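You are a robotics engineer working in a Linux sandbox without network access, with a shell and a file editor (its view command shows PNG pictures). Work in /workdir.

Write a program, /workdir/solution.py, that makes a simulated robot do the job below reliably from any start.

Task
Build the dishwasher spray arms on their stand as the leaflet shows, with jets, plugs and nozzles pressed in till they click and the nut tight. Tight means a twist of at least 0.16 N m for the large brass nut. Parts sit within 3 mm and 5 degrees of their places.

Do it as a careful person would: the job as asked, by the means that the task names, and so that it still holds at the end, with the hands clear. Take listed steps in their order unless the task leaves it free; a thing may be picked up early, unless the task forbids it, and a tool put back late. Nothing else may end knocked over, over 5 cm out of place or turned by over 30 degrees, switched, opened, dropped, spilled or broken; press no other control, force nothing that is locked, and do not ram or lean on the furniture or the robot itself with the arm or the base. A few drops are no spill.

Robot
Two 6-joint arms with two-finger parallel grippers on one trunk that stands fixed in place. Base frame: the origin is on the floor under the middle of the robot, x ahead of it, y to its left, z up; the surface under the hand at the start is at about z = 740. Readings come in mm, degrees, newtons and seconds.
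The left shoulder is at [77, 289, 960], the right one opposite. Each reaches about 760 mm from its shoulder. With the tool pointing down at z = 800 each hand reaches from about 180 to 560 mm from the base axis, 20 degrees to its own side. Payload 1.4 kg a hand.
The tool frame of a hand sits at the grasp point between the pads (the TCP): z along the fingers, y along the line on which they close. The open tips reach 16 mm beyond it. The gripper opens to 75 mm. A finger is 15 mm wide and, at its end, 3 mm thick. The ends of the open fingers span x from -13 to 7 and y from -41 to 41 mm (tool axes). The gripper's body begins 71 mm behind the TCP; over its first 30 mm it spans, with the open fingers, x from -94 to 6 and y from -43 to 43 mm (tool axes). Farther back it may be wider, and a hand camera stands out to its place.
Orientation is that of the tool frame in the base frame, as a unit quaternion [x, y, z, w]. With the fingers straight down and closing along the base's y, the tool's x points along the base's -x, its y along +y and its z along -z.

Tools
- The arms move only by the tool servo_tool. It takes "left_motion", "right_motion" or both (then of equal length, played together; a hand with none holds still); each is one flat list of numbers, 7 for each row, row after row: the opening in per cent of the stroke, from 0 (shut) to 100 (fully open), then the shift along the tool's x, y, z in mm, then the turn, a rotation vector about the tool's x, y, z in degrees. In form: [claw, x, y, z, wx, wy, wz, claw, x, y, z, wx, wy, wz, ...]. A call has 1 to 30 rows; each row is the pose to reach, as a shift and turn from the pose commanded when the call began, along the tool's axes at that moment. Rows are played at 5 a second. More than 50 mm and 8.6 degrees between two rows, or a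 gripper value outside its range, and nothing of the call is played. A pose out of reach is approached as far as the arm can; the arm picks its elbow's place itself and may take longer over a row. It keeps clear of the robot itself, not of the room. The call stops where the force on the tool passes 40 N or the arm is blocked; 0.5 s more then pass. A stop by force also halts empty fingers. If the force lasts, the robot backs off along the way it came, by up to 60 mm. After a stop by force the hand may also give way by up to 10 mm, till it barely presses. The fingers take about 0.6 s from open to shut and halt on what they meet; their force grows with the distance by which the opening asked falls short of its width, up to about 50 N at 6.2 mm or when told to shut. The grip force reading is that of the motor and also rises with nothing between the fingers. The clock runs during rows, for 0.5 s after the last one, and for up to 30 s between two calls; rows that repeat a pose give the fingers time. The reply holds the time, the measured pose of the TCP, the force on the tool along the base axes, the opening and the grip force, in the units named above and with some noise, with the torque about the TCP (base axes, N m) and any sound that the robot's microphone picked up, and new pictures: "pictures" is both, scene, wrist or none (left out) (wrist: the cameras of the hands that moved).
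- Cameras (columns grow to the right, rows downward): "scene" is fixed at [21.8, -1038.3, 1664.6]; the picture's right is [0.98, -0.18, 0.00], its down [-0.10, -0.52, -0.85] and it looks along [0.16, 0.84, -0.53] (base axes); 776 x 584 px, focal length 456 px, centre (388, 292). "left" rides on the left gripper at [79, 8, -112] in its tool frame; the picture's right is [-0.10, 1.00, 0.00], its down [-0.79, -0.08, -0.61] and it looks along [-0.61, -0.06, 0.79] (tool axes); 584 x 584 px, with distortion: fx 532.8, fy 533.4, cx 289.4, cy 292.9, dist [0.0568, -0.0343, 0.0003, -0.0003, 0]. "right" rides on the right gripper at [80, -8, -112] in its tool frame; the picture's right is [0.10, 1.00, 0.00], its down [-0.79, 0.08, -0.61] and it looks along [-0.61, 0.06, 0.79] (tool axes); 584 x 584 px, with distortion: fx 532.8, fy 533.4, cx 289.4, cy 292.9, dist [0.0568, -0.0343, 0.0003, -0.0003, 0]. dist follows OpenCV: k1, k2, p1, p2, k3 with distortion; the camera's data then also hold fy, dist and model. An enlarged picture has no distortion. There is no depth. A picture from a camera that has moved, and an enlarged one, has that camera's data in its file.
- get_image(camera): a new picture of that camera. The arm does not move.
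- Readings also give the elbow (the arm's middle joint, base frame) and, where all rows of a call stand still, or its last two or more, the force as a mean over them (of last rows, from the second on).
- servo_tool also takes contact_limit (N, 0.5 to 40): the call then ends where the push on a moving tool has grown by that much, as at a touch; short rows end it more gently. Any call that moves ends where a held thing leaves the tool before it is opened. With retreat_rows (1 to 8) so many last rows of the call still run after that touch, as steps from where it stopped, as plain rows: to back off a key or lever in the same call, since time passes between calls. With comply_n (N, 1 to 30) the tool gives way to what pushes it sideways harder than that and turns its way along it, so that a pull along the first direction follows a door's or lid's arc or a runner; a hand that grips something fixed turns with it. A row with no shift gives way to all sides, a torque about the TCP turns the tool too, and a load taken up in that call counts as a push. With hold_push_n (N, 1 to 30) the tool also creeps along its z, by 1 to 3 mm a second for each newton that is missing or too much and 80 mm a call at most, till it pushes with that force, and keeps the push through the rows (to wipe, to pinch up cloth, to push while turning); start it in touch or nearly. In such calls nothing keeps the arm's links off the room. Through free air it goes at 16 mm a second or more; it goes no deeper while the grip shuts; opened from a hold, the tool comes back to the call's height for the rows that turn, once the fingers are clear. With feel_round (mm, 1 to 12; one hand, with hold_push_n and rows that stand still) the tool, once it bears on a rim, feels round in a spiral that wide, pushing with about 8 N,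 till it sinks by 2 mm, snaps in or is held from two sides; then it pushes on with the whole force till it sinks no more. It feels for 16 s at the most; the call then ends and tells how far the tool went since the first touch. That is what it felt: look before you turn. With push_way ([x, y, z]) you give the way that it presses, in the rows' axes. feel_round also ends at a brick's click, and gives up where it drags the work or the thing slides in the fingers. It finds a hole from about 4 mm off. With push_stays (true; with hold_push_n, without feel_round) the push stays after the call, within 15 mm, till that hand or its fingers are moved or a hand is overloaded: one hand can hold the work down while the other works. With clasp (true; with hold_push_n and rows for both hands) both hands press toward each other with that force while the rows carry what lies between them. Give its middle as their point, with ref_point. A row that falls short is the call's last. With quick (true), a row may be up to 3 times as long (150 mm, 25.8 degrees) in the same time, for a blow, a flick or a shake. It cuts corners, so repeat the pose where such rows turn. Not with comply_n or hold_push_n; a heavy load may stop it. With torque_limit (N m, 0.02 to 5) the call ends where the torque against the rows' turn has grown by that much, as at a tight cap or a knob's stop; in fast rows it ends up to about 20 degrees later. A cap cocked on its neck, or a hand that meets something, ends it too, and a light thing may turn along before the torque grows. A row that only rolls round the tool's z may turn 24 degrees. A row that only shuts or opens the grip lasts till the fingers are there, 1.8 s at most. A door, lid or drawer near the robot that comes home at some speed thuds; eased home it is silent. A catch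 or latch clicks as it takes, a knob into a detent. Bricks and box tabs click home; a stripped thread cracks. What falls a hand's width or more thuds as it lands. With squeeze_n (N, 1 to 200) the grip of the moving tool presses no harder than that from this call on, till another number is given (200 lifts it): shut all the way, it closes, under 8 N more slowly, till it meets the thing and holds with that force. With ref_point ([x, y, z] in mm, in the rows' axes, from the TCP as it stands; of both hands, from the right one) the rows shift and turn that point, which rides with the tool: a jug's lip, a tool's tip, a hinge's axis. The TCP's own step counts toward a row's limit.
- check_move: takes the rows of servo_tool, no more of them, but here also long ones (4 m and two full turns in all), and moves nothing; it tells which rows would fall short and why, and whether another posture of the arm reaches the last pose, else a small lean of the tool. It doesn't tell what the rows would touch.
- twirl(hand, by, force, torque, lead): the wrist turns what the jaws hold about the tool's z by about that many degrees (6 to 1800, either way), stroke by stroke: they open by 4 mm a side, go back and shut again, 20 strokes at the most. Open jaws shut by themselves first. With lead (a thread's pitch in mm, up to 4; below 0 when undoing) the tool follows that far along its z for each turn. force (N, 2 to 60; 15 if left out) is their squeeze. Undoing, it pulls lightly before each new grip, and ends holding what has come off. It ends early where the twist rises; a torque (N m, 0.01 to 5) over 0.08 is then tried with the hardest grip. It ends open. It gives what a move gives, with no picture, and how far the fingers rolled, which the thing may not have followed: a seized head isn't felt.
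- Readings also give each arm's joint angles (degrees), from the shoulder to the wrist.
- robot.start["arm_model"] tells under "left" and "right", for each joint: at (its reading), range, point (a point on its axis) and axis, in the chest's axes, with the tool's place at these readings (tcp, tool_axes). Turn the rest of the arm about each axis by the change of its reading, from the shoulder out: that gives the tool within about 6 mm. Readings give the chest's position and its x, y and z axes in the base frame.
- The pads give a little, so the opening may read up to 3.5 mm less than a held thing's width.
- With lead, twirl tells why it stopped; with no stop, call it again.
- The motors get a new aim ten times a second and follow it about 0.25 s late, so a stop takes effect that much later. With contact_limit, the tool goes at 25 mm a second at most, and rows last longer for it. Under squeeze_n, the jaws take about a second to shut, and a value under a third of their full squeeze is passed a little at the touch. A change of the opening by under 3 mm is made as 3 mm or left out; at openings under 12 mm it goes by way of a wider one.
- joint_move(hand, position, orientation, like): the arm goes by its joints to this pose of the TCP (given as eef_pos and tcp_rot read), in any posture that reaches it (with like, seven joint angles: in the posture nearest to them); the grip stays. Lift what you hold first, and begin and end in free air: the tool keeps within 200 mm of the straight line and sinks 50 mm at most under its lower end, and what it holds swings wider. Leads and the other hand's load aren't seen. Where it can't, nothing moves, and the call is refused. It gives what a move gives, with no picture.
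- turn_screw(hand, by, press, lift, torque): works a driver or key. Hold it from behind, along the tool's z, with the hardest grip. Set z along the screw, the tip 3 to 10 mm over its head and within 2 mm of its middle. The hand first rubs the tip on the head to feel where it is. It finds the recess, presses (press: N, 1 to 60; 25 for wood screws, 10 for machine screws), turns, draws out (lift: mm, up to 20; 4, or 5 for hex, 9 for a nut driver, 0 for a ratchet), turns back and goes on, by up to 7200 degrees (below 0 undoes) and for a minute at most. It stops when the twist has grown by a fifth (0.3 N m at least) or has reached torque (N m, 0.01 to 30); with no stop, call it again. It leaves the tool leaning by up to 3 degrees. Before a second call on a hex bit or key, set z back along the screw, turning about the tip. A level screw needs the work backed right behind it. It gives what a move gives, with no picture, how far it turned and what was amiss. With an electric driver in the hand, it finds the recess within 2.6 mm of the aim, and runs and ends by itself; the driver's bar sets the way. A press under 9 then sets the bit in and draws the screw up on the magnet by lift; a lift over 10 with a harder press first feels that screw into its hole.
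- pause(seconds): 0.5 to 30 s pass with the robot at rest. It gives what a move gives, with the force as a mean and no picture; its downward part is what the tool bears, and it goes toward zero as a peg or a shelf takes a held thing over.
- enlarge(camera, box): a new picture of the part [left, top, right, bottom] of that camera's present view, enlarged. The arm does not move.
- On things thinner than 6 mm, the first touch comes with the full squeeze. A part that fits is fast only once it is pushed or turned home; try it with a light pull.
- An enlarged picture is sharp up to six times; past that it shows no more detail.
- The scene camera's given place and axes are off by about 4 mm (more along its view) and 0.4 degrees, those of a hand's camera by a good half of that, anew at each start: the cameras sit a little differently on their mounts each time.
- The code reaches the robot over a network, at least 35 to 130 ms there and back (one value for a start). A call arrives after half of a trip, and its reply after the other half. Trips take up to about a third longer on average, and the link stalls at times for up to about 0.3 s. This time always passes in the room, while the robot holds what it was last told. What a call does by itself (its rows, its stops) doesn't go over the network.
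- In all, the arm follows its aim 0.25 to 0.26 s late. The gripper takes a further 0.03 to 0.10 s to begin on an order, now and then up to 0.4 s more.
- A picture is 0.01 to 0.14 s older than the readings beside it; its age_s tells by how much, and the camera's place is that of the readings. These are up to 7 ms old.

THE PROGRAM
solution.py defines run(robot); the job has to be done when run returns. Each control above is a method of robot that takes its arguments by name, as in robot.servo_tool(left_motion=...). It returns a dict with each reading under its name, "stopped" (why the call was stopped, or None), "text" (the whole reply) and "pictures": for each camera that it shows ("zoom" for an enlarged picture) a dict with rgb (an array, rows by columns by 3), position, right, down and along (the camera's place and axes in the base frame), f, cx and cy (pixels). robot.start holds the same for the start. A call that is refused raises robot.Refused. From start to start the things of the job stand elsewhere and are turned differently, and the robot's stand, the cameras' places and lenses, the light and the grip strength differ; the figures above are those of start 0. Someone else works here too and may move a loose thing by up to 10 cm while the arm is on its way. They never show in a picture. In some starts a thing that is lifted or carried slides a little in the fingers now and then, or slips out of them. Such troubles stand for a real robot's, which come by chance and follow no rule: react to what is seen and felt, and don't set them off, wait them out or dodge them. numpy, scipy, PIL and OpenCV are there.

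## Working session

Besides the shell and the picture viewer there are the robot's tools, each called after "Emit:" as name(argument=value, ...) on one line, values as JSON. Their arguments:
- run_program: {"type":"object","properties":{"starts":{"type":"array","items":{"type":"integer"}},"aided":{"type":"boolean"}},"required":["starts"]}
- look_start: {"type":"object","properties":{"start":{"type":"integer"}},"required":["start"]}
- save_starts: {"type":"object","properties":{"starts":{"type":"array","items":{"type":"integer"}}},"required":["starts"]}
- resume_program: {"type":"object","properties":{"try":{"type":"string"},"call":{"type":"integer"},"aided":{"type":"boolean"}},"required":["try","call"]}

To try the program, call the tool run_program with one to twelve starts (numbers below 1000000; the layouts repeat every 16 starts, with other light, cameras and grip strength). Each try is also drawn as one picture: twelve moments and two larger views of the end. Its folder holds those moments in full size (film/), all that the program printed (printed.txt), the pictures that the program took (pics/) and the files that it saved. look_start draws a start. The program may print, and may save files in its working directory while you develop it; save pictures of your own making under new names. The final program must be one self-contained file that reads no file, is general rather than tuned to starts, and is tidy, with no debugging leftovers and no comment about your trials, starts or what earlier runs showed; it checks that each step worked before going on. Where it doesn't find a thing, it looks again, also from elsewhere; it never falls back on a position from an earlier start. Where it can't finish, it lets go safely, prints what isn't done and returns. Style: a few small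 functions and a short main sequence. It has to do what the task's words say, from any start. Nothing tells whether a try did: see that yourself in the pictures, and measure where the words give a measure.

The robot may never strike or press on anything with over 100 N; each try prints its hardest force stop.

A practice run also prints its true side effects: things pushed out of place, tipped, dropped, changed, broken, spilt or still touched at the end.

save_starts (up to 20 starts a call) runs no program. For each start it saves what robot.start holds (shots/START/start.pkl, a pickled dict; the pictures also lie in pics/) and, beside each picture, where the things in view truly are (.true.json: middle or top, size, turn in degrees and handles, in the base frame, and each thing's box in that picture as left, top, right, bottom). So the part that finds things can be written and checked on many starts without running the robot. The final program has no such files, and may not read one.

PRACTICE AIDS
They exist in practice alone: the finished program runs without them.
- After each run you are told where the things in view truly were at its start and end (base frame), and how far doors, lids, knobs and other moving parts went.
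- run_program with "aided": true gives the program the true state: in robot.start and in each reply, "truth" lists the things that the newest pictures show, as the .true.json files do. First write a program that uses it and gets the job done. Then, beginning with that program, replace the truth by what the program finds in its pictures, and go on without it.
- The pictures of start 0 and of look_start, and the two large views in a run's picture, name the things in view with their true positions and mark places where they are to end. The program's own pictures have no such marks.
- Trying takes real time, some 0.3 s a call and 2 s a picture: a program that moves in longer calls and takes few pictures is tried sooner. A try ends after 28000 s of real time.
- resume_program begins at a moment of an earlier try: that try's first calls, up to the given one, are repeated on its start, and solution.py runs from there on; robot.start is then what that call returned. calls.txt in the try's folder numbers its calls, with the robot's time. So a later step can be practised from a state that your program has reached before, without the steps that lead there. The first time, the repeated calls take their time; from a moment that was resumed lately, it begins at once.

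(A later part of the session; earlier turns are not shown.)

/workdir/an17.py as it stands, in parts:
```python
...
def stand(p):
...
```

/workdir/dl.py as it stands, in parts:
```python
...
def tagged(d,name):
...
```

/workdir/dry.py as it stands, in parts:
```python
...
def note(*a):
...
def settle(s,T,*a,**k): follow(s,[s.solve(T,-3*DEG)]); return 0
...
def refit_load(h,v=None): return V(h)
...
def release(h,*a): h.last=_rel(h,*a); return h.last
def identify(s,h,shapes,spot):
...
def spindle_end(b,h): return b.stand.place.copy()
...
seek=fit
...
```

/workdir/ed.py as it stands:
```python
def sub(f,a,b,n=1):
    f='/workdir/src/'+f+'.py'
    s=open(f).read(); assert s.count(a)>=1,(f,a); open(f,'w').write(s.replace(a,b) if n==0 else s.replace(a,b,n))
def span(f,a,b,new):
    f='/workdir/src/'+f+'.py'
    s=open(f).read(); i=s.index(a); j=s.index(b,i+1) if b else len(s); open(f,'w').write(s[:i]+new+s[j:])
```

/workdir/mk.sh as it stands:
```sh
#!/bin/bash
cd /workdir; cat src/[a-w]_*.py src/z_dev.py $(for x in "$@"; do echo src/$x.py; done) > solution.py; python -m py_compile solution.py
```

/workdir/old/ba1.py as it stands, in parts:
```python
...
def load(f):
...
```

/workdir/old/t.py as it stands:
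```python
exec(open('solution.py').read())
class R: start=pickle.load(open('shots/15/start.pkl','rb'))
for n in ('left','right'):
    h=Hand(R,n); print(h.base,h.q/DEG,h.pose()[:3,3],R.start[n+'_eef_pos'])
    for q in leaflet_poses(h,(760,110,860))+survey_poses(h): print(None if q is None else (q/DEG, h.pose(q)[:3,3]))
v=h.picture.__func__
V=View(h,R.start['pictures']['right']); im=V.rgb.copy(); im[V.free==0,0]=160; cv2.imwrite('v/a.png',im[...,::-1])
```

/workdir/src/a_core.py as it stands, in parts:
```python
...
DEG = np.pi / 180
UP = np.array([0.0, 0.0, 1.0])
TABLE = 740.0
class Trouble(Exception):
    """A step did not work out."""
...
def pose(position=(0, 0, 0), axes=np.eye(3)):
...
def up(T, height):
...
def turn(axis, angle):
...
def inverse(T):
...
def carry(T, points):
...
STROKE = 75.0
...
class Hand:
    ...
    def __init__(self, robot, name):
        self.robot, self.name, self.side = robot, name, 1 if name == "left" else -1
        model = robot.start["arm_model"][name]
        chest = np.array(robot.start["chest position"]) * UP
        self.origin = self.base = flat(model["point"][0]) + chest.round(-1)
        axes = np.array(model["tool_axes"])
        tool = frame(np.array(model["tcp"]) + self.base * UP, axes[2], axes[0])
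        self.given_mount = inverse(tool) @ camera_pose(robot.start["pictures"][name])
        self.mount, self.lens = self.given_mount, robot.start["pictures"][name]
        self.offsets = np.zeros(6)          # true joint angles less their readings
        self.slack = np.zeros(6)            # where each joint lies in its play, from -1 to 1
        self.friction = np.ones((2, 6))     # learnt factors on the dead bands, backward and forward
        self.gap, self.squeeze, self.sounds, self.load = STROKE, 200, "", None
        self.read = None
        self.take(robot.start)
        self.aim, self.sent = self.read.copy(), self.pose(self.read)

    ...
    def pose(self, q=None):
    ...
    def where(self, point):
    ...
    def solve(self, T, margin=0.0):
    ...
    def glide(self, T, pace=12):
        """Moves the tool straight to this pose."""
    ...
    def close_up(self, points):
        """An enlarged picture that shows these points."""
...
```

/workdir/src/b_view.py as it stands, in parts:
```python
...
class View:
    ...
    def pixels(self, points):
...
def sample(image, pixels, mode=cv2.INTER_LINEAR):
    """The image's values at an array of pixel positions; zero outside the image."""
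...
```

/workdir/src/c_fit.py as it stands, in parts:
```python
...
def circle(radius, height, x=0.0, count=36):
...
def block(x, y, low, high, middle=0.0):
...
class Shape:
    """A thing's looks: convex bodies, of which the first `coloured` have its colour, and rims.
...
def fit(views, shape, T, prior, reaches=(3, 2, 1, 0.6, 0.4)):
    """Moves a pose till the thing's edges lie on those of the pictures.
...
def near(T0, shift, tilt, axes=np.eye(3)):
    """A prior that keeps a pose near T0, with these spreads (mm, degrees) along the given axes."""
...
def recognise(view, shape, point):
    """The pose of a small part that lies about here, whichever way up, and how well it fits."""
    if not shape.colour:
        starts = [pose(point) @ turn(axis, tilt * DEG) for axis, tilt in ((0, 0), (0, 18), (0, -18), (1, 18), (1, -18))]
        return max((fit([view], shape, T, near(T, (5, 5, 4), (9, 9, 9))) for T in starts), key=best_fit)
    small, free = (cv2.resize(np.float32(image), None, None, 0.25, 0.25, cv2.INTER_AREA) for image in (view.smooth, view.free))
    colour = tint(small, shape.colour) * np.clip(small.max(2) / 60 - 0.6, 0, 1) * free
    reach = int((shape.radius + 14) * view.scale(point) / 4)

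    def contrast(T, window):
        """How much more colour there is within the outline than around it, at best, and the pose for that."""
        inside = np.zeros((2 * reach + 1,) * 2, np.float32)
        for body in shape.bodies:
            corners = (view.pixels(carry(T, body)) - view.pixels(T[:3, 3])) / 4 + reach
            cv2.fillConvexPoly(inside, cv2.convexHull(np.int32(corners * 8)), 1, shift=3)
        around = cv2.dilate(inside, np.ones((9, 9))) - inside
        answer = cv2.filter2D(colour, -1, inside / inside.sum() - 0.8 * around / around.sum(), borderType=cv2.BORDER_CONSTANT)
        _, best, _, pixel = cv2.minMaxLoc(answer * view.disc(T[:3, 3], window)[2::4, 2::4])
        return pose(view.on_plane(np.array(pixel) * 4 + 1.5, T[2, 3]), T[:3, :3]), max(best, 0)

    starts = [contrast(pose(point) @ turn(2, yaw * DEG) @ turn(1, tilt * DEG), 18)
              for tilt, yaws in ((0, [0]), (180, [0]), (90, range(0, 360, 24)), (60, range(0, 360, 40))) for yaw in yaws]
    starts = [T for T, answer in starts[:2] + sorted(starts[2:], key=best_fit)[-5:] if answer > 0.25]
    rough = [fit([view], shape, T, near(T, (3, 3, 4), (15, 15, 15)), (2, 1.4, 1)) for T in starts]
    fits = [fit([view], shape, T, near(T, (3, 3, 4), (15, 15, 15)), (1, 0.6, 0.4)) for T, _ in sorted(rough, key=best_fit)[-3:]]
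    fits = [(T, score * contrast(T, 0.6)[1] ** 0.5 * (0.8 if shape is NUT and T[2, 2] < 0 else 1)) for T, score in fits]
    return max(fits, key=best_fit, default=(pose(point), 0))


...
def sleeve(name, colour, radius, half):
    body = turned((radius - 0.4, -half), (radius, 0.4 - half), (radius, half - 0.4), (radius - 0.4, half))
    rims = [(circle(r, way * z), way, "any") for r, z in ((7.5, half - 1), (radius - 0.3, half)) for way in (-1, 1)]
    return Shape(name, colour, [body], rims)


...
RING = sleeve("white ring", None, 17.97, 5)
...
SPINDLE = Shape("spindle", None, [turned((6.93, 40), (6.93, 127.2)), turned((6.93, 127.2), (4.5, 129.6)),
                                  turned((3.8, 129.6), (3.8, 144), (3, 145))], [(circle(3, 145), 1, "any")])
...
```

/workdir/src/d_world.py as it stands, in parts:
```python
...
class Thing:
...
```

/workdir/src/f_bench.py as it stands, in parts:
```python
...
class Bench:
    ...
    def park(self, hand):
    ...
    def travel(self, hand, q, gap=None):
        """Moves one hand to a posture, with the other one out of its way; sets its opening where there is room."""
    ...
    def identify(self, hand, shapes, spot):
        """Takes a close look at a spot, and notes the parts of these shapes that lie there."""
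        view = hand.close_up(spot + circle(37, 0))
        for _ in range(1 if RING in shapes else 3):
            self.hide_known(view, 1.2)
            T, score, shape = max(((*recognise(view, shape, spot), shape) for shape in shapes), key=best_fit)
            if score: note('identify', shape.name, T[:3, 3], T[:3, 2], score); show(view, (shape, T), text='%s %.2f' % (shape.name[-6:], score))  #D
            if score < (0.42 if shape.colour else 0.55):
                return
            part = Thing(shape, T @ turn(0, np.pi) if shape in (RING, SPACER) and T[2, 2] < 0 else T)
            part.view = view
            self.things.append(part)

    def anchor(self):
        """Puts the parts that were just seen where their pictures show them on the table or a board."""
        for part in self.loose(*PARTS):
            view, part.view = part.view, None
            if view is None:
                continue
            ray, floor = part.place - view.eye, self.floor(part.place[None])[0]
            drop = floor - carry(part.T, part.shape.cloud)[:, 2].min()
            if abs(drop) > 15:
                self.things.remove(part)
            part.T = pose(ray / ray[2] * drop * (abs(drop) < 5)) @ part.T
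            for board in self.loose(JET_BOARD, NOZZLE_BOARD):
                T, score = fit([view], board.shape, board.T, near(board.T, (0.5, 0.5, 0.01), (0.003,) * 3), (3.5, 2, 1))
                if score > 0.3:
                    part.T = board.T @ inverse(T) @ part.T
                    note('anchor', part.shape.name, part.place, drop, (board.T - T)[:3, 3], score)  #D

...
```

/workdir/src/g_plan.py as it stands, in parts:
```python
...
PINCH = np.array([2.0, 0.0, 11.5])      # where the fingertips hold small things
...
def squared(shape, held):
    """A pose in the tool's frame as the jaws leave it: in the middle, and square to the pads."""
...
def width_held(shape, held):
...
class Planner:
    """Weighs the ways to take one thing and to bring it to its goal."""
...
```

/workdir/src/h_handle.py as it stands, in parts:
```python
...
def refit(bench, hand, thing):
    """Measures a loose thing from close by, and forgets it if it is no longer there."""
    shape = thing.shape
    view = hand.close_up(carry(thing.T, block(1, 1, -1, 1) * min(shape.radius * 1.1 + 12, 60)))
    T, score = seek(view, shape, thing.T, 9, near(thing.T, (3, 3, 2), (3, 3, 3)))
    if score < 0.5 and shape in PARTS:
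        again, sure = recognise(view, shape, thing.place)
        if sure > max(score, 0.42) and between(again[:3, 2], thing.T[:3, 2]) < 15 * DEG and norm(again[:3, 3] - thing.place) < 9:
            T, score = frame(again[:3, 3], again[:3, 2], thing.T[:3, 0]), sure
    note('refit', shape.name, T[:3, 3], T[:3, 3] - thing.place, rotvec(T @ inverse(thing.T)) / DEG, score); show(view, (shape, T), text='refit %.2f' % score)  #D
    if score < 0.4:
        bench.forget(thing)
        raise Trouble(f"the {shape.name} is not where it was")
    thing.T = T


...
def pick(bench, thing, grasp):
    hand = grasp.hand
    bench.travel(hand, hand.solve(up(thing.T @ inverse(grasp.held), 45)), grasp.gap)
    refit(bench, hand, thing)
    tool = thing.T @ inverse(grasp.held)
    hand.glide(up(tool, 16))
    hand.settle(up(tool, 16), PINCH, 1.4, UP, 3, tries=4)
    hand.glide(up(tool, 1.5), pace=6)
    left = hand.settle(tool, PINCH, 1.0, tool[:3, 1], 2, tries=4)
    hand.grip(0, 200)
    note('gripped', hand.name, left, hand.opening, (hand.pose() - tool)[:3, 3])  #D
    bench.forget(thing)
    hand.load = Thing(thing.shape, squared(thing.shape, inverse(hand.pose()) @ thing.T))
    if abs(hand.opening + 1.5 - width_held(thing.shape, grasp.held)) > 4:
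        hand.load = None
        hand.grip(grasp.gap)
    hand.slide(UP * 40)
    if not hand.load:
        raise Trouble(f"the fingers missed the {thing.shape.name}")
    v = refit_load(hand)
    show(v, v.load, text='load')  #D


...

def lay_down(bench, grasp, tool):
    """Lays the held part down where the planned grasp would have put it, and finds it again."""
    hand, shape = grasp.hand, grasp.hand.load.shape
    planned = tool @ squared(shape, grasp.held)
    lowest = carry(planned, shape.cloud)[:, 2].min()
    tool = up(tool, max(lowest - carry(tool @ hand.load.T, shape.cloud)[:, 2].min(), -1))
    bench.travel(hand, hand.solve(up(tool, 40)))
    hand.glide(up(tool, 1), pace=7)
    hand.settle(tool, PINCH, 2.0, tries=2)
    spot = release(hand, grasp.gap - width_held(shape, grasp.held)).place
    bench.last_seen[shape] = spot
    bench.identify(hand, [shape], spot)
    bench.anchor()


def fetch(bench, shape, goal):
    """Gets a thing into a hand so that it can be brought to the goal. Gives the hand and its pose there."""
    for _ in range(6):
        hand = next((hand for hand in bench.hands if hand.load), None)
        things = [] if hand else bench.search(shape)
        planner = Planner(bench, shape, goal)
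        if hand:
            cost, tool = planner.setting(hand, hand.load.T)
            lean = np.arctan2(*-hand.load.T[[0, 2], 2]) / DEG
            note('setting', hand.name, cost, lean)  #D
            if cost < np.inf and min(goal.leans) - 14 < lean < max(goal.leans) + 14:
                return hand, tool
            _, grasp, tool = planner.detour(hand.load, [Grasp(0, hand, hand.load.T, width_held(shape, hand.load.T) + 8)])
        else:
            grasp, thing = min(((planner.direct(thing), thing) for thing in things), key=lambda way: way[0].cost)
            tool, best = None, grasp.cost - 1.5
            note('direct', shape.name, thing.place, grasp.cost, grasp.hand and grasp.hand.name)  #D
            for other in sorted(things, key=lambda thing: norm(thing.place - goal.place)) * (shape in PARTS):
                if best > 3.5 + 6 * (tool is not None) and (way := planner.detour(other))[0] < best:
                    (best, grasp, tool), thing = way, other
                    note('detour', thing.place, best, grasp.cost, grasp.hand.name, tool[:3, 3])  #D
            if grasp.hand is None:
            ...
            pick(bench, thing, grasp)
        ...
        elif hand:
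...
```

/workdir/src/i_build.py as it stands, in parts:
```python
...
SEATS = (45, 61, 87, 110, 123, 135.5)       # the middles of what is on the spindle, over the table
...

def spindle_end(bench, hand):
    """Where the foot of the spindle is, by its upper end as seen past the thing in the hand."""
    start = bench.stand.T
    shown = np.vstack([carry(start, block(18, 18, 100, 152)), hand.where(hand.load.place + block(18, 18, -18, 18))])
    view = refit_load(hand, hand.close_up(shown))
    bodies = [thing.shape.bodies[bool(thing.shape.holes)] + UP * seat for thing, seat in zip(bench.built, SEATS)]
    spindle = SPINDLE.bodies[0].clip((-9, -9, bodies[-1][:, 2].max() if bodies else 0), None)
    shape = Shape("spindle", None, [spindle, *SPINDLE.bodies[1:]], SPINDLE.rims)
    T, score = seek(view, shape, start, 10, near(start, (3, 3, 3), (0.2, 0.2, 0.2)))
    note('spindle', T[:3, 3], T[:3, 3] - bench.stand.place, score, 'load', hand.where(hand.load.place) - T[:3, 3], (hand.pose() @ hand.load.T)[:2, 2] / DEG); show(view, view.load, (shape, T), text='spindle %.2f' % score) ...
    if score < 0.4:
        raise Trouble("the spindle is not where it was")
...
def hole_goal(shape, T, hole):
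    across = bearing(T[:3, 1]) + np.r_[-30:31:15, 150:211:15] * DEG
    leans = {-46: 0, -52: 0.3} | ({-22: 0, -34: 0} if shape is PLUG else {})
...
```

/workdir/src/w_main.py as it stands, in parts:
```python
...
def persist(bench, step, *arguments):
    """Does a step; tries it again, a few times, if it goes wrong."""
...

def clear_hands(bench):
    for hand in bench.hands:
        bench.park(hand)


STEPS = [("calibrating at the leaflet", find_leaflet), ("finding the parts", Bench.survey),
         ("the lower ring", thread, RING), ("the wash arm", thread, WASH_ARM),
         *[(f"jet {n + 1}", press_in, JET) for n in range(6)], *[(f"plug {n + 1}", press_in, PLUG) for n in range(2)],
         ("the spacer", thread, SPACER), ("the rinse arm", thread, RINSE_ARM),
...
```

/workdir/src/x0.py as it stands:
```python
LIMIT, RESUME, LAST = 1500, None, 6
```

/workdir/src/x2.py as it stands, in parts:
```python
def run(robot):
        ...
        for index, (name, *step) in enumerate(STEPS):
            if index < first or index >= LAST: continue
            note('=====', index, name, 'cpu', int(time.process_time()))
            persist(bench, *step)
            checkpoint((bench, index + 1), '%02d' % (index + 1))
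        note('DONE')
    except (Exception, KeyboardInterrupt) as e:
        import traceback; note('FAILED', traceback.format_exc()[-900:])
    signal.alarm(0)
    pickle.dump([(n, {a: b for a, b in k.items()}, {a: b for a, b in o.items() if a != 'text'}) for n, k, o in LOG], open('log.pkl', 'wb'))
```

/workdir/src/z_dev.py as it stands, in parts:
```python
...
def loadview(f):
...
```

```bash
cd /workdir && cat dl.py dry.py t.py sh.py sv.py; ls runs | tail -20; ls runs/036_start41
```

```text
import sys,glob
for _f in [x[13:-3] for x in sorted(glob.glob('/workdir/src/?_*.py'))]:
    try: exec(compile(open('/workdir/src/%s.py'%_f).read(),'/workdir/src/%s.py'%_f,'exec'))
    except FileNotFoundError: pass
class FakeRobot: pass
def fakehands(n=0):
    r=FakeRobot(); r.start=pickle.load(open('/workdir/shots/%d/start.pkl'%(n%16),'rb'))
    return {k:Hand(r,k) for k in('left','right')}
def loadrun(d):
    H=fakehands(int(d.split('start')[1].strip('/')))
    V=[loadview(f) for f in sorted(glob.glob(d+'/views/*.png'))]
    for v in V: v.hand=H[v.name]
    try:
        for h,(o,m) in zip(H.values(),pickle.load(open(d+'/cal.pkl','rb'))): h.offsets,h.mount=o,m
    except FileNotFoundError: pass
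    return H,V
def tile(ims,c,s,out='v/m.png'):
    ims=[cv2.resize(i,(s,s),interpolation=cv2.INTER_AREA) for i in ims]
    while len(ims)%c: ims.append(ims[0]*0)
    cv2.imwrite(out,np.vstack([np.hstack(ims[i:i+c]) for i in range(0,len(ims),c)])[...,::-1])
def gn(f,v,it=8,sc=2):
    for i in range(it):
        r=f(v); J=np.array([(f(v+1e-4*e)-r)/1e-4 for e in np.eye(len(v))]).T
        w=1/np.sqrt(1+(r/(sc if i>2 else 30))**2)
        v=v-np.linalg.lstsq(J*w[:,None],r*w,rcond=None)[0]
    return v
def grav(h,q):
    C=links(h.base,q); pts=[(C[2][:3,3]*.5+C[1][:3,3]*.5,1.2,2),(C[2][:3,3]*.5+C[3][:3,3]*.5,1.0,3),(C[4][:3,3],.45,4),((C[6]@[-44,0,-130,1])[:3],.4,5),((C[6]@[-30,0,-90,1])[:3],.7,6)]
    return np.array([sum(np.cross((p-C[j][:3,3])/1000,[0,0,-9.81*m])@C[j][:3,JOINT_AXES[j]] for p,m,n in pts if j<n) for j in range(6)])
SH={'jet':JET,'plug':PLUG,'nozzle':NOZZLE,'spacer':SPACER,'ring':RING,'nut':NUT}
def shapeof(t):
    if 'board' in t['name']: return None
    for k in SH:
        if t['name'].endswith(k): return SH[k]
def loadcal(d):
    H,V=loadrun(d); hs,reads,pl,spots=pickle.load(open(d+'/cal2.pkl','rb'))
    for h,(o,m,b) in zip(H.values(),hs): h.offsets,h.mount,h.base=o,m,b
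    for v,r in zip(V,reads): v.read=r; v.locate()
    return H,V,pickle.load(open(d+'/things.pkl','rb'))
def tagof(v): return v.tag if isinstance(v.tag,str) else v.tag['name']
def grid(im,xs,ys,step=10):
    im=im.copy()
    for i,x in enumerate(xs):
        if abs(x%step)<1e-6: cv2.line(im,(i,0),(i,8),(255,0,0),1); cv2.putText(im,'%d'%x,(i-8,20),0,.35,(255,0,0),1)
    for i,y in enumerate(ys):
        if abs(y%step)<1e-6: cv2.line(im,(0,i),(8,i),(255,0,0),1); cv2.putText(im,'%d'%y,(10,i+4),0,.35,(255,0,0),1)
    return im
def near0(T0,ps,rs):
    return lambda T: np.r_[(T[:3,3]-T0[:3,3])/ps, rotvec(T@inverse(T0))/(np.array(rs)*DEG)]
def views(run,*ns):
    d=sorted(glob.glob('/workdir/runs/%s*'%run))[0]
    return [loadview(d+'/views/%03d.png'%n) for n in ns]
def rectify(v,T,ext,res=30):
    "image on the plane through the thing's axis that faces the camera"
    z=T[:3,2]; s=unit(np.cross(z,T[:3,3]-v.eye)); xs=(np.arange(-ext*res,ext*res)/res).round(4)
    return grid(sample(v.rgb,v.pixels(T[:3,3]+xs[None,:,None]*s+xs[:,None,None]*z),cv2.INTER_CUBIC),xs,xs,2)
def calib(data, make, p0, rounds=4, tilt=3):
    "joint fit of shape parameters and poses; data = [(view, T)]"
    p=np.array(p0,float); Ts=[T for v,T in data]
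    for r in range(rounds):
        sh=make(p); H=np.eye(len(p))*2.0; g=np.zeros(len(p)); sc=[]
        for i,(v,_) in enumerate(data):
            T,s=fit([v],sh,Ts[i],near(Ts[i],(3,3,3),(tilt,)*3),(2,1,.6,.4,.3) if r==0 else (.5,.3)); Ts[i]=T; sc.append(s)
            P,N,K=edge_points(v,sh,T); px=v.pixels(carry(T,P)); scale=v.scale(T[:3,3])
            shift,clear=find_edges(v,px,N,K,sh.colour,max(.3*scale,2),1); use=clear>.15
            P,N,px,shift,w=P[use],N[use],px[use],shift[use],np.sqrt(clear[use]/(1+(shift[use]/.8)**2))
            def allp(s): return np.vstack(s.bodies+[x[0] for x in s.rims])
            A=allp(sh); idx=np.argmin(((P[:,None]-A[None])**2).sum(2),1)
            Jp=np.array([np.sum((v.pixels(carry(T,P+(allp(make(p+e*1e-2))-A)[idx]))-px)*N,1)/1e-2 for e in np.eye(len(p))]).T*w[:,None]
            Jt=np.array([np.sum((v.pixels(carry(T@twist(e*1e-4),P))-px)*N,1)/1e-4 for e in np.eye(6)]).T*w[:,None]
            Q=np.linalg.inv(Jt.T@Jt+np.diag([1e-4]*3+[(1/(tilt*DEG))**2]*3)); B=Jp.T@Jt
            H+=Jp.T@Jp-B@Q@B.T; g+=Jp.T@(shift*w)-B@Q@Jt.T@(shift*w)
        p=p+np.linalg.solve(H,g)
    print(p.round(3),'+-',np.sqrt(np.diag(np.linalg.inv(H))).round(3),np.round(sc,2)); return p,Ts
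def loadsweep(s):
    d='/workdir/runs/034_start%d'%s
    r=FakeRobot(); b=restore(r,d+'/cp_swept.pkl'); V=[loadview(f) for f in sorted(glob.glob(d+'/views/*.png'))]
    for v in V: v.hand=b.hands[v.name=='right']
    return b,V,pickle.load(open(d+'/things.pkl','rb'))
SW=[17,18,19,20,21,22,23,24,26,27,28]
def tagged(d,name):
    out=[]
    for f in sorted(glob.glob(d+'/views/*.pkl')):
        t=pickle.load(open(f,'rb'))
        if not isinstance(t['tag'],str) and any(n==name for n,_ in t['tag']): out.append((f,t))
    return out
exec(open("/workdir/dl.py").read())
import traceback
OUT=[]; VERB=len(sys.argv)>2 and sys.argv[-1]=='v'
def note(*a):
    if VERB and a[0] not in('gripped','landing','push','stroke','entered','down','nut down'): print('  ',*[np.round(x,2) if isinstance(x,(float,np.floating)) else x for x in a],flush=True)
    if a[0] in ('TROUBLE',): OUT.append('!'+str(a[1]))
def show(*a,**k): pass
def keep(v,*a): return v
def tr(*a): pass
def truth(*a): return []
N=collections.Counter()
class V:
    load=None
    def __init__(s,h): s.hand=h
def play(s,aims,**k):
    N['calls']+=1; s.aim=aims[-1]; s.opening=s.gap if s.gap>0 else getattr(s,'w',0)
    if k: raise Stopped('torque')
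def setq(s,q): s.read=q-s.offsets-s.bend(q-s.offsets,s.slack)
def follow(s,path,**k):
    if any(q is None for q in path): raise Trouble('cannot reach (follow) '+traceback.extract_stack()[-3].name)
    setq(s,path[-1]); play(s,[s.read],**k)
def settle(s,T,*a,**k): follow(s,[s.solve(T,-3*DEG)]); return 0
def sink(s,p,d): s.slide(-UP*d); s.sounds='snap'
Hand.play=play; Hand.follow=follow; Hand.settle=settle; Hand.sink=sink; Hand.push=lambda *a,**k:None
Hand.picture=Hand.close_up=lambda s,*a:V(s)
def refit(b,h,t): pass
_route=Room.route
def route(s,a,b,*k):
    try: return _route(s,a,b,*k)
    except Trouble: print('ROUTE',a/DEG,b/DEG,s.clearance(a),s.clearance(b)); raise
Room.route=route
def refit_load(h,v=None): return V(h)
_pick=pick
def pick(b,t,g):
    note('pick',t.place,g.hand.name,(t.T@inverse(g.held))[:3,2],[bearing(a.T[:3,0])/DEG for a in b.arms()]); g.hand.w=width_held(t.shape,g.held); N['pick']+=1; OUT.append(g.hand.name[0].upper()+'%.1f'%g.cost); _pick(b,t,g)
_rel=release
def release(h,*a): h.last=_rel(h,*a); return h.last
def identify(s,h,shapes,spot):
    T=h.last.T; ax=T[:3,2]; T=pose(T[:3,3]) if abs(ax[2])>.9 else frame(T[:3,3],flat(ax),UP); s.things.append(Thing(shapes[0],up(T,s.floor(T[None,:3,3])[0]-carry(T,shapes[0].cloud)[:,2].min()))); OUT.append('>'); N['stage']+=1
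Bench.identify=identify
def search(s,shape):
    if not s.loose(shape): raise Trouble('none '+shape.name)
    return s.loose(shape)
Bench.search=search
def spindle_end(b,h): return b.stand.place.copy()
def fit(views,shape,T,*a): return T,1
seek=fit
def find_angles(b,v): N['swing']+=1; OUT.append('~')
def find_stand(b): pass
def measure(h,arm,hole,level): return level
def measure_nut(b,h,m): return m,m[2]-TABLE-135.5
rng=np.random.default_rng(0)
for d in sorted(sum([glob.glob('runs/%s'%x) for x in sys.argv[1].split(',')],[])):
    b=restore(FakeRobot(),glob.glob(d+'/cp_surveyed.pkl')[0]) if os.path.exists(d+'/cp_surveyed.pkl') else restore(FakeRobot(),d+'/cp_02.pkl')[0]
    b.stand=b.loose(STAND)[0]
    for t in b.things:
        if not hasattr(t.shape,'solids'): t.shape.solids=[solid(x) for x in t.shape.bodies]
    for t in b.loose(RING,NUT):
        if t.place[2]<742: b.things.remove(t)
    for t in pickle.load(open(d+'/things.pkl','rb')) if os.path.exists(d+'/things.pkl') else []:
        sh=shapeof(t)
        if sh and all(norm(p.place-t['centre'])>14 for p in b.loose(*PARTS)): b.things.append(Thing(sh,pose(t['centre'])@turn(2,t['yaw']*DEG)@turn(1,t['tilt']*DEG)@pose((0,0,-(sh.top+sh.bottom)/2))))
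    N.clear(); t0=time.process_time(); line=[]
    for name,*step in STEPS[2:]:
        OUT.clear(); t1=time.process_time()
        if VERB: print(name,flush=True)
        try: step[0](b,*step[1:])
        except Trouble as e:
            line.append('%s %s FAIL %s'%(name,''.join(OUT),e))
            if VERB: traceback.print_exc()
            checkpoint(b,'dry')
            break
        line.append(''.join(OUT))
    print(d[5:],dict(N),'%.0fs'%(time.process_time()-t0),'\n   ',' | '.join(line),flush=True)
exec(open('dl.py').read())
L=pickle.load(open(sorted(glob.glob('runs/%s*'%sys.argv[1]))[0]+'/log.pkl','rb'))
for i in range(int(sys.argv[2]),min(int(sys.argv[3]),len(L))):
    n,k,o=L[i]
    for h in('left','right'):
        if n=='servo_tool' and h+'_motion' in k: print(i+1,h[0],len(k[h+'_motion'])//7,o['time_s'],o[h+'_eef_pos'],o[h+'_wrist_force'],o[h+'_moment'],o[h+'_opening'],o.get('heard',''),o['stopped'] or '')
    if n!='servo_tool': print(i+1,n,[(t['name'][-9:],t['centre'],t['yaw']) for t in o.get('truth',[]) if re.search(sys.argv[4] if len(sys.argv)>4 else 'stand|wash arm',t['name'])])
import sys,glob,cv2,numpy as np
d=sorted(glob.glob('/workdir/runs/%s*'%sys.argv[1]))[0]; fs=sorted(glob.glob(d+'/views/*.jpg'))
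sel=[]
for a in sys.argv[4:]:
    lo,_,hi=a.partition('-'); sel+=list(range(int(lo),int(hi or lo)+1))
if sel: fs=[f for f in fs if int(f[-7:-4]) in sel]
c,s=int(sys.argv[2]),int(sys.argv[3]); ims=[cv2.resize(cv2.imread(f),(s,s),interpolation=cv2.INTER_AREA) for f in fs]
while len(ims)%c: ims.append(ims[0]*0)
cv2.imwrite('/workdir/v/m.png',np.vstack([np.hstack(ims[i:i+c]) for i in range(0,len(ims),c)]))
exec(open('/workdir/dl.py').read())
def truths(d):
    L=pickle.load(open(d+'/log.pkl','rb')); n=int(re.search(r'CHECKPOINT 02 call (\d+)',open(d+'/notes.txt').read())[1]); out=[]
    for _,_,o in L[:n]:
        for t in o.get('truth',[]):
            if t['centre'][2]>700 and all(norm(np.array(t['centre'])-u['centre'])>3 or u['name']!=t['name'] for u in out): out.append(t)
    return out
if __name__=='__main__':
  for d in sorted(glob.glob('runs/%s*'%sys.argv[1])):
    try: b,_=restore(FakeRobot(),d+'/cp_02.pkl')
    except Exception as e: print(d,open(d+'/notes.txt').read()[-500:]); continue
    tr_=[t for t in truths(d) if shapeof(t)]; P=b.loose(*PARTS); errs=[]; bad=[]
    for t in tr_:
        m=[p for p in P if norm(carry(p.T,UP*(p.shape.top+p.shape.bottom)/2)-t['centre'])<9]
        if not m: bad.append(('miss',t['name'],t['centre'],t['tilt'])); continue
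        p=m[0]; P.remove(p); e=carry(p.T,UP*(p.shape.top+p.shape.bottom)/2)-t['centre']; errs.append(e); tilt=between(p.T[:3,2],UP)/DEG
        if p.shape is not shapeof(t) or min(abs(tilt-t['tilt']),abs(180-tilt-t['tilt']) if p.shape in (RING,SPACER) else 99)>6: bad.append(('wrong',t['name'],t['centre'],t['tilt'],p.shape.name,round(tilt)))
    sc=sorted(float(l.split()[-1]) for l in open(d+'/notes.txt').read().split('CHECKPOINT 02')[0].split('\n') if 'identify' in l)
    print(d[5:],len(tr_),len(errs),'max',abs(np.array(errs)).max(0).round(1),bad,'extra',[(p.shape.name,p.place.round()) for p in P],[x for x in sc if 0.3<x<0.6])
034_start25
034_start26
034_start27
034_start28
035_start32
035_start33
035_start34
035_start35
035_start36
035_start37
035_start38
035_start39
036_start40
036_start41
036_start42
036_start43
036_start44
036_start45
036_start46
036_start47
calls.txt
cp_01.pkl
cp_02.pkl
cp_03.pkl
cp_04.pkl
cp_05.pkl
cp_06.pkl
film
film.png
log.pkl
notes.txt
pics
printed.txt
solution.py
views
```

```bash
cd /workdir && grep -h "=====\|CHECKPOINT\|DONE" runs/036_start41/notes.txt; nproc; free -g | head -2; tail -3 runs/036_start41/calls.txt; sed -n '/===== 4/,$p' runs/036_start41/notes.txt | cut -c1-200 | head -70
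```

```text
[0 0s] ===== 0 calibrating at the leaflet cpu 0
[30 129s] CHECKPOINT 01 call 30
[30 129s] ===== 1 finding the parts cpu 16
[74 301s] CHECKPOINT 02 call 74
[74 301s] ===== 2 the lower ring cpu 57
[100 365s] CHECKPOINT 03 call 100
[100 365s] ===== 3 the wash arm cpu 59
[148 457s] CHECKPOINT 04 call 148
[148 457s] ===== 4 jet 1 cpu 62
[181 529s] CHECKPOINT 05 call 181
[181 529s] ===== 5 jet 2 cpu 68
[208 580s] CHECKPOINT 06 call 208
[208 580s] DONE
2
               total        used        free      shared  buff/cache   available
Mem:               3           0           3           0           0           3
206 361.3 s servo_tool
207 362.9 s servo_tool
208 364.8 s servo_tool
[148 457s] ===== 4 jet 1 cpu 62
[148 458s] holes [1.82 7.   1.81 7.   1.8  7.  ] -60 [0.67 7.   0.47 7.   0.29 7.  ]
[148 458s] swing 48.27 -11.73
[152 473s] angle steel wash arm 23.54 [ 0.05 -0.25 -0.03] 0.16
[152 473s] TROUBLE the steel wash arm was not seen on the stand
[154 476s] find stand 0.35
[154 476s] angle steel wash arm 50.65 [-0.96 -0.49 -2.11] 0.82
[154 477s] holes [1.83 1.94 1.78 7.   1.76 7.  ] -75 [0.46 2.73 0.3  7.   0.29 7.  ]
[154 477s] swing 50.65 -24.35
[158 489s] angle steel wash arm -23.43 [-0.72 -0.11 -2.33] 0.78
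[158 490s] swing -23.43 -24.35
[158 490s] holes [0.42 7.   0.31 7.   0.3  7.  ]
[158 490s] direct blue jet [476.14 326.9  756.36] 0.52 left
[161 496s] refit blue jet [475.   324.59 757.81] [-1.14 -2.31  1.45] [0.31 0.06 0.56] 0.78
[165 500s] gripped left 0.89 14.4 [-0.9   0.21  0.37]
[167 503s] load blue jet [ 0.26 -0.28 16.55] [ 1.99 -0.28  0.34] [0.5  0.44 0.59] 0.72 1 14.4
[167 503s] setting left 0.33 -45.88
[169 508s] load blue jet [ 0.26 -0.29 16.59] [-0.01 -0.01  0.04] [-0.04  0.6   0.12] 0.84 1 14.4
[169 509s] measure [-2.31  3.11 10.6 ] [0.63 0.3 ] [-1.84 -2.26  1.47] [ 0.06  0.1  57.3 ] 0.78
[169 509s] landing 6.5 10.6
[171 512s] load blue jet [ 0.24 -0.27 16.58] [-0.01  0.02 -0.01] [-0.22 -0.16 -0.16] 0.81 1 14.4
[171 512s] measure [ 0.54 -1.02  3.8 ] [-4.21 -0.38] [-1.92 -1.8   1.25] [ 0.15  0.14 57.3 ] 0.79
[171 512s] landing 1.06 3.81
[174 516s] load blue jet [ 0.3  -0.23 16.45] [ 0.05  0.04 -0.13] [-0.15 -0.07 -0.15] 0.83 1 14.4
[174 516s] measure [0.06 0.03 1.27] [-4.18 -1.09] [-2.17 -2.32  2.07] [ 0.23  0.17 57.3 ] 0.81
[174 516s] landing 0.05 1.27
[176 520s] push 7 [-2.2  -1.25 -9.48] [2.6, -0.1, 7.9] 14.4
[177 522s] push 13 [ -3.09  -0.08 -14.68] [-0.4, 0.6, 14.8] 14.4
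[178 524s] TEXT heard: snap
[178 524s] push 17 [ -2.8   1.1 -19.7] [0.6, 0.0, 17.7] 14.4
[181 529s] CHECKPOINT 05 call 181
[181 529s] ===== 5 jet 2 cpu 68
[181 529s] holes [0.44 3.02 0.31 7.   7.  ]
[181 530s] direct blue jet [480.28 146.49 756.28] 0.78 left
[184 536s] refit blue jet [480.74 143.78 758.82] [ 0.46 -2.71  2.53] [ 0.28 -0.01  0.01] 0.65
[188 540s] gripped left 0.87 14.1 [-0.08  0.41  0.74]
[190 542s] load blue jet [ 0.13 -0.29 17.4 ] [ 1.09 -0.29  1.27] [ 0.79 -0.35  0.89] 0.75 1 14.1
[190 543s] setting left 0.28 -45.95
[193 551s] load blue jet [ 0.06 -0.28 17.56] [-0.07  0.01  0.16] [-0.02  0.57  0.03] 0.84 1 14.1
[193 551s] measure [-0.9   2.82 10.9 ] [0.21 0.2 ] [-1.53 -2.87  1.05] [ 0.1   0.09 57.3 ] 0.91
[193 552s] landing 4.99 10.9
[196 557s] load blue jet [ 0.06 -0.25 17.53] [-0.01  0.03 -0.04] [-0.18 -0.14 -0.14] 0.83 1 14.1
[196 557s] measure [ 1.87 -0.6   3.32] [-2.64 -0.25] [-2.01 -2.6   1.39] [ 0.24  0.06 57.3 ] 0.92
[196 557s] landing 1.25 3.31
[201 564s] load blue jet [ 0.09 -0.23 17.47] [ 0.04  0.02 -0.05] [-0.17 -0.01 -0.14] 0.83 1 14.1
[201 564s] measure [0.74 0.03 2.33] [-2.59 -0.68] [-1.98 -3.2   1.96] [ 0.3   0.08 57.29] 0.92
[201 564s] landing 0.31 2.33
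[203 570s] push 7 [-2.83 -1.88 -7.42] [1.3, 0.0, 7.3] 14.1
[204 572s] push 13 [ -3.32  -1.15 -12.71] [-0.3, 1.4, 13.1] 14.1
[205 574s] TEXT heard: snap
[205 574s] push 17 [ -2.97  -0.01 -17.94] [-0.1, -0.9, 18.4] 14.1
[208 580s] CHECKPOINT 06 call 208
[208 580s] DONE
```

```bash
cd /workdir && cat > e1.py <<'EOF'
from ed import *
sub('c_fit','((7.5, half - 1), (radius - 0.3, half))','((7.45, half - 0.72), (radius - 0.3, half))')
span('c_fit','    if not shape.colour:\n        starts','    small, free =','''    if not shape.colour:
        starts = [pose(point) @ turn(axis, tilt * DEG) for axis, tilt in ((0, 0), (0, 18), (0, -18), (1, 18), (1, -18))]
        T, score = max((fit([view], shape, T, near(T, (5, 5, 4), (9, 9, 9))) for T in starts), key=best_fit)
        mouth, face = (np.median(sample(view.smooth, view.pixels(carry(T, circle(*at))))) for at in ((8.05, 4.5), (13, 5)))
        return T, score * (mouth > 0.68 * face)     # an arm's hub has a wider bore than a ring
''')
span('c_fit','    rough = [fit(','    fits = [(T, score *','''    priors = [near(T, (3, 3, 3), (15, 15, 15)) for T in starts]
    rough = [(*fit([view], shape, T, prior, (2, 1.4, 1)), prior) for T, prior in zip(starts, priors)]
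    fits = [fit([view], shape, T, prior, (1, 0.6, 0.4)) for T, _, prior in sorted(rough, key=best_fit)[-3:]]
''')
sub('f_bench','(0.42 if shape.colour else 0.55)','(0.42 if shape.colour else 0.37)')
sub('f_bench','abs(drop) > 15','abs(drop) > 19')
sub('h_handle','''        planner = Planner(bench, shape, goal)
''','''        planner = Planner(bench, shape, goal)
        if not planner.onward:
            raise Trouble(f"the place of the {shape.name} is out of reach")
''')
sub('i_build','np.r_[-30:31:15, 150:211:15]','np.r_[-45:46:15, 135:226:15]')
EOF
python e1.py && grep -n "def setting" -A8 src/g_plan.py && ls runs/036_start41/views | head -5 && cat > e2.py <<'EOF'
exec(open('dl.py').read())
# re-run ring recognition on saved identify views
for d in sorted(glob.glob('runs/036_start4[0-7]')):
    out=[]
    for f,t in tagged(d,'white ring'):
        if t['call']>80 or len(t['tag'])!=1: continue
        v=loadview(f); T0=t['tag'][0][1]
        T,s=recognise(v,RING,np.r_[T0[:2,3],TABLE+9])
        out.append('%s %.2f'%(T[:3,3].round().astype(int),s))
    print(d[-2:],out)
EOF
timeout 300 python e2.py
```

```text
59:    def setting(self, hand, held):
60-        """The best tool pose that holds the thing upright at the goal, after its cost."""
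61-        room = Room(self.bench.things, hand, self.shape.width + (4 if self.shape in PUSH_FITS else 10))
62-        if self.shape.holes:
63-            room.balls = np.vstack([room.balls, [ball for ball in held_balls(Thing(self.shape, held)) if norm(ball[:3]) > 50]])
64-        tools = [upright(held, self.goal.place, azimuth) for azimuth in self.goal.azimuths]
65-        return min(((room.cost(tool, self.goal.heights), tool) for tool in tools), key=cheapest)
66-
67-    def grasps(self, thing, options, least=0.0):
001.pkl
001.png
002.pkl
002.png
003.jpg
40 ['[ 415 -170  747] 0.71', '[ 591 -304  755] 0.79', '[488  50 750] 0.15', '[ 416 -176  745] 0.34']
41 ['[335 -33 747] 0.10', '[395 -64 756] 0.22', '[ 325 -320  746] 0.79', '[ 428 -469  748] 0.72', '[385 -63 762] 0.23', '[ 428 -472  747] 0.82']
42 ['[ 358 -322  744] 0.45', '[ 518 -325  744] 0.70', '[411 -59 739] 0.15', '[ 520 -321  746] 0.30']
43 ['[339 -61 756] 0.13', '[ 339 -197  753] 0.14', '[ 269 -356  743] 0.67', '[ 271 -460  748] 0.73', '[343  76 750] 0.18', '[339 -58 755] 0.23', '[355 193 741] 0.26', '[412 179 748] 0.13']
44 ['[ 495 -218  752] 0.75', '[ 400 -174  747] 0.11', '[ 321 -335  750] 0.66', '[343 -30 756] 0.11', '[397 -30 764] 0.00', '[ 321 -335  746] 0.64']
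45 ['[ 398 -151  744] 0.15', '[ 526 -423  748] 0.79', '[ 440 -292  755] 0.38', '[530 234 752] 0.18', '[ 438 -294  753] 0.82']
46 ['[358 -95 748] 0.15', '[ 409 -161  752] 0.73', '[ 279 -365  745] 0.68', '[332 343 741] 0.20', '[ 407 -160  752] 0.09']
47 ['[ 402 -140  744] 0.13', '[ 333 -332  748] 0.58', '[ 331 -334  750] 0.69', '[ 529 -448  750] 0.66', '[523 240 752] 0.18', '[ 531 -449  746] 0.67']
```

```bash
cd /workdir && cat > e1.py <<'EOF'
from ed import *
sub('f_bench','(0.42 if shape.colour else 0.37)','(0.42 if shape.colour else 0.34)')
span('i_build','def spindle_end','    T, score = seek(view, shape, start, 10','''def spindle_end(bench, hand):
    """Where the foot of the spindle is, by its upper end as seen past the thing in the hand."""
    start, bodies = bench.stand.T, SPINDLE.bodies
    shown = np.vstack([carry(start, block(19, 19, 100, 152)), hand.where(hand.load.place + block(18, 18, -18, 18))])
    view = refit_load(hand, hand.close_up(shown))
    if bench.built:
        last = bench.built[-1].shape
        collar = last.bodies[bool(last.holes)] + UP * SEATS[len(bench.built) - 1]
        bodies = [collar, bodies[0].clip((-9, -9, collar[:, 2].max()), None), *bodies[1:]]
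    shape = Shape("spindle", None, bodies, SPINDLE.rims)
''')
sub('i_build','''    if score < 0.4:
        raise Trouble("the spindle is not''','''    if score < 0.33:
        raise Trouble("the spindle is not''')
span('h_handle','def lay_down','def fetch','''def set_down(bench, hand, tool, spare=10):
    bench.travel(hand, hand.solve(up(tool, 40)))
    hand.glide(up(tool, 1), pace=7)
    hand.settle(tool, PINCH, 2.0, tries=2)
    return release(hand, spare)


def lay_down(bench, grasp, tool):
    """Lays the held part down where the planned grasp would have put it, and finds it again."""
    hand, shape = grasp.hand, grasp.hand.load.shape
    planned = tool @ squared(shape, grasp.held)
    lowest = carry(planned, shape.cloud)[:, 2].min()
    tool = up(tool, max(lowest - carry(tool @ hand.load.T, shape.cloud)[:, 2].min(), -1))
    spot = bench.last_seen[shape] = set_down(bench, hand, tool, grasp.gap - width_held(shape, grasp.held)).place
    bench.identify(hand, [shape], spot)
    bench.anchor()


''')
sub('h_handle','''    hand.load = Thing(thing.shape, squared(thing.shape, inverse(hand.pose()) @ thing.T))
''','''    hand.load, hand.taken = Thing(thing.shape, squared(thing.shape, inverse(hand.pose()) @ thing.T)), tool
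''')
sub('a_core','''        self.gap, self.squeeze, self.sounds, self.load = STROKE, 200, "", None
        self.read = None
''','''        self.gap, self.squeeze, self.sounds = STROKE, 200, ""
        self.load = self.taken = None       # the held thing, and the pose in which it was taken
        self.read = None
''')
sub('w_main','''def clear_hands(bench):
    for hand in bench.hands:
        bench.park(hand)
''','''def clear_hands(bench):
    """Puts back what is still held, and takes the hands away."""
    for hand in bench.hands:
        if hand.load:
            set_down(bench, hand, hand.taken)
    for hand in bench.hands:
        bench.park(hand)
''')
sub('x2','''            if index < first or index >= LAST: continue
''','''            if index < first or index >= LAST or index in SKIP: continue
''')
sub('x2','''            persist(bench, *step)
''','''            try:
                persist(bench, *step)
            except Trouble:
                if step[0] not in (press_in, line_up): raise
                note('GIVEN UP', name); persist(bench, clear_hands)
''')
EOF
python e1.py; echo "LIMIT, RESUME, LAST, SKIP = 2000, None, 99, (5, 6, 7, 8, 9, 16, 17)" > src/x0.py; ./mk.sh x0 x2; timeout 500 python dry.py '036_start4[0-3]'
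```

```text
036_start40 {'pick': 7, 'calls': 101, 'swing': 3, 'stage': 1} 3s 
    L1.7 | L1.3 | L1.0 | L1.4 | ~~~L2.3 | L0.8>L1.6 | jet 5  FAIL the place of the blue jet is out of reach
036_start41 {'pick': 22, 'calls': 420, 'swing': 9, 'stage': 4} 23s 
    R0.9 | R0.1 | ~L0.8 | L1.2 | ~L1.3 | L2.0 | R2.4 | ~~L0.3>L1.0 | L0.3 | ~~L0.5 | R0.1 | R0.1 | R0.7 | R0.5>R0.8 | ~~R0.4>R0.8 | R0.4>R0.8 | ~ | R1.0 | R0.3 |  | 
036_start42 {'pick': 23, 'calls': 329, 'stage': 7, 'swing': 8} 22s 
    R1.7 | L0.1 | L1.8 | L2.1>L0.6 | L1.7>L0.8 | L0.2>L1.4 | ~~L0.1>L0.6 | L0.4>L0.6 | L0.2 | ~~L0.7 | L0.1 | L0.2 | L0.8 | ~R1.4 | R0.4>L1.5 | ~~R0.9>R0.9 | ~ | the upper ring  FAIL none white ring
036_start43 {'pick': 21, 'calls': 386, 'swing': 7, 'stage': 3} 23s 
    R1.7 | R0.1 | L1.1 | ~L0.8 | L1.2 | L1.4 | ~~L1.6 | L0.2>L0.8 | L0.2 | ~~L0.8>L0.5 | R0.3 | L0.3 | R1.1 | R1.9 | R1.3 | ~R1.5>R0.8 | ~ | R1.3 | R0.3 |  | 
```

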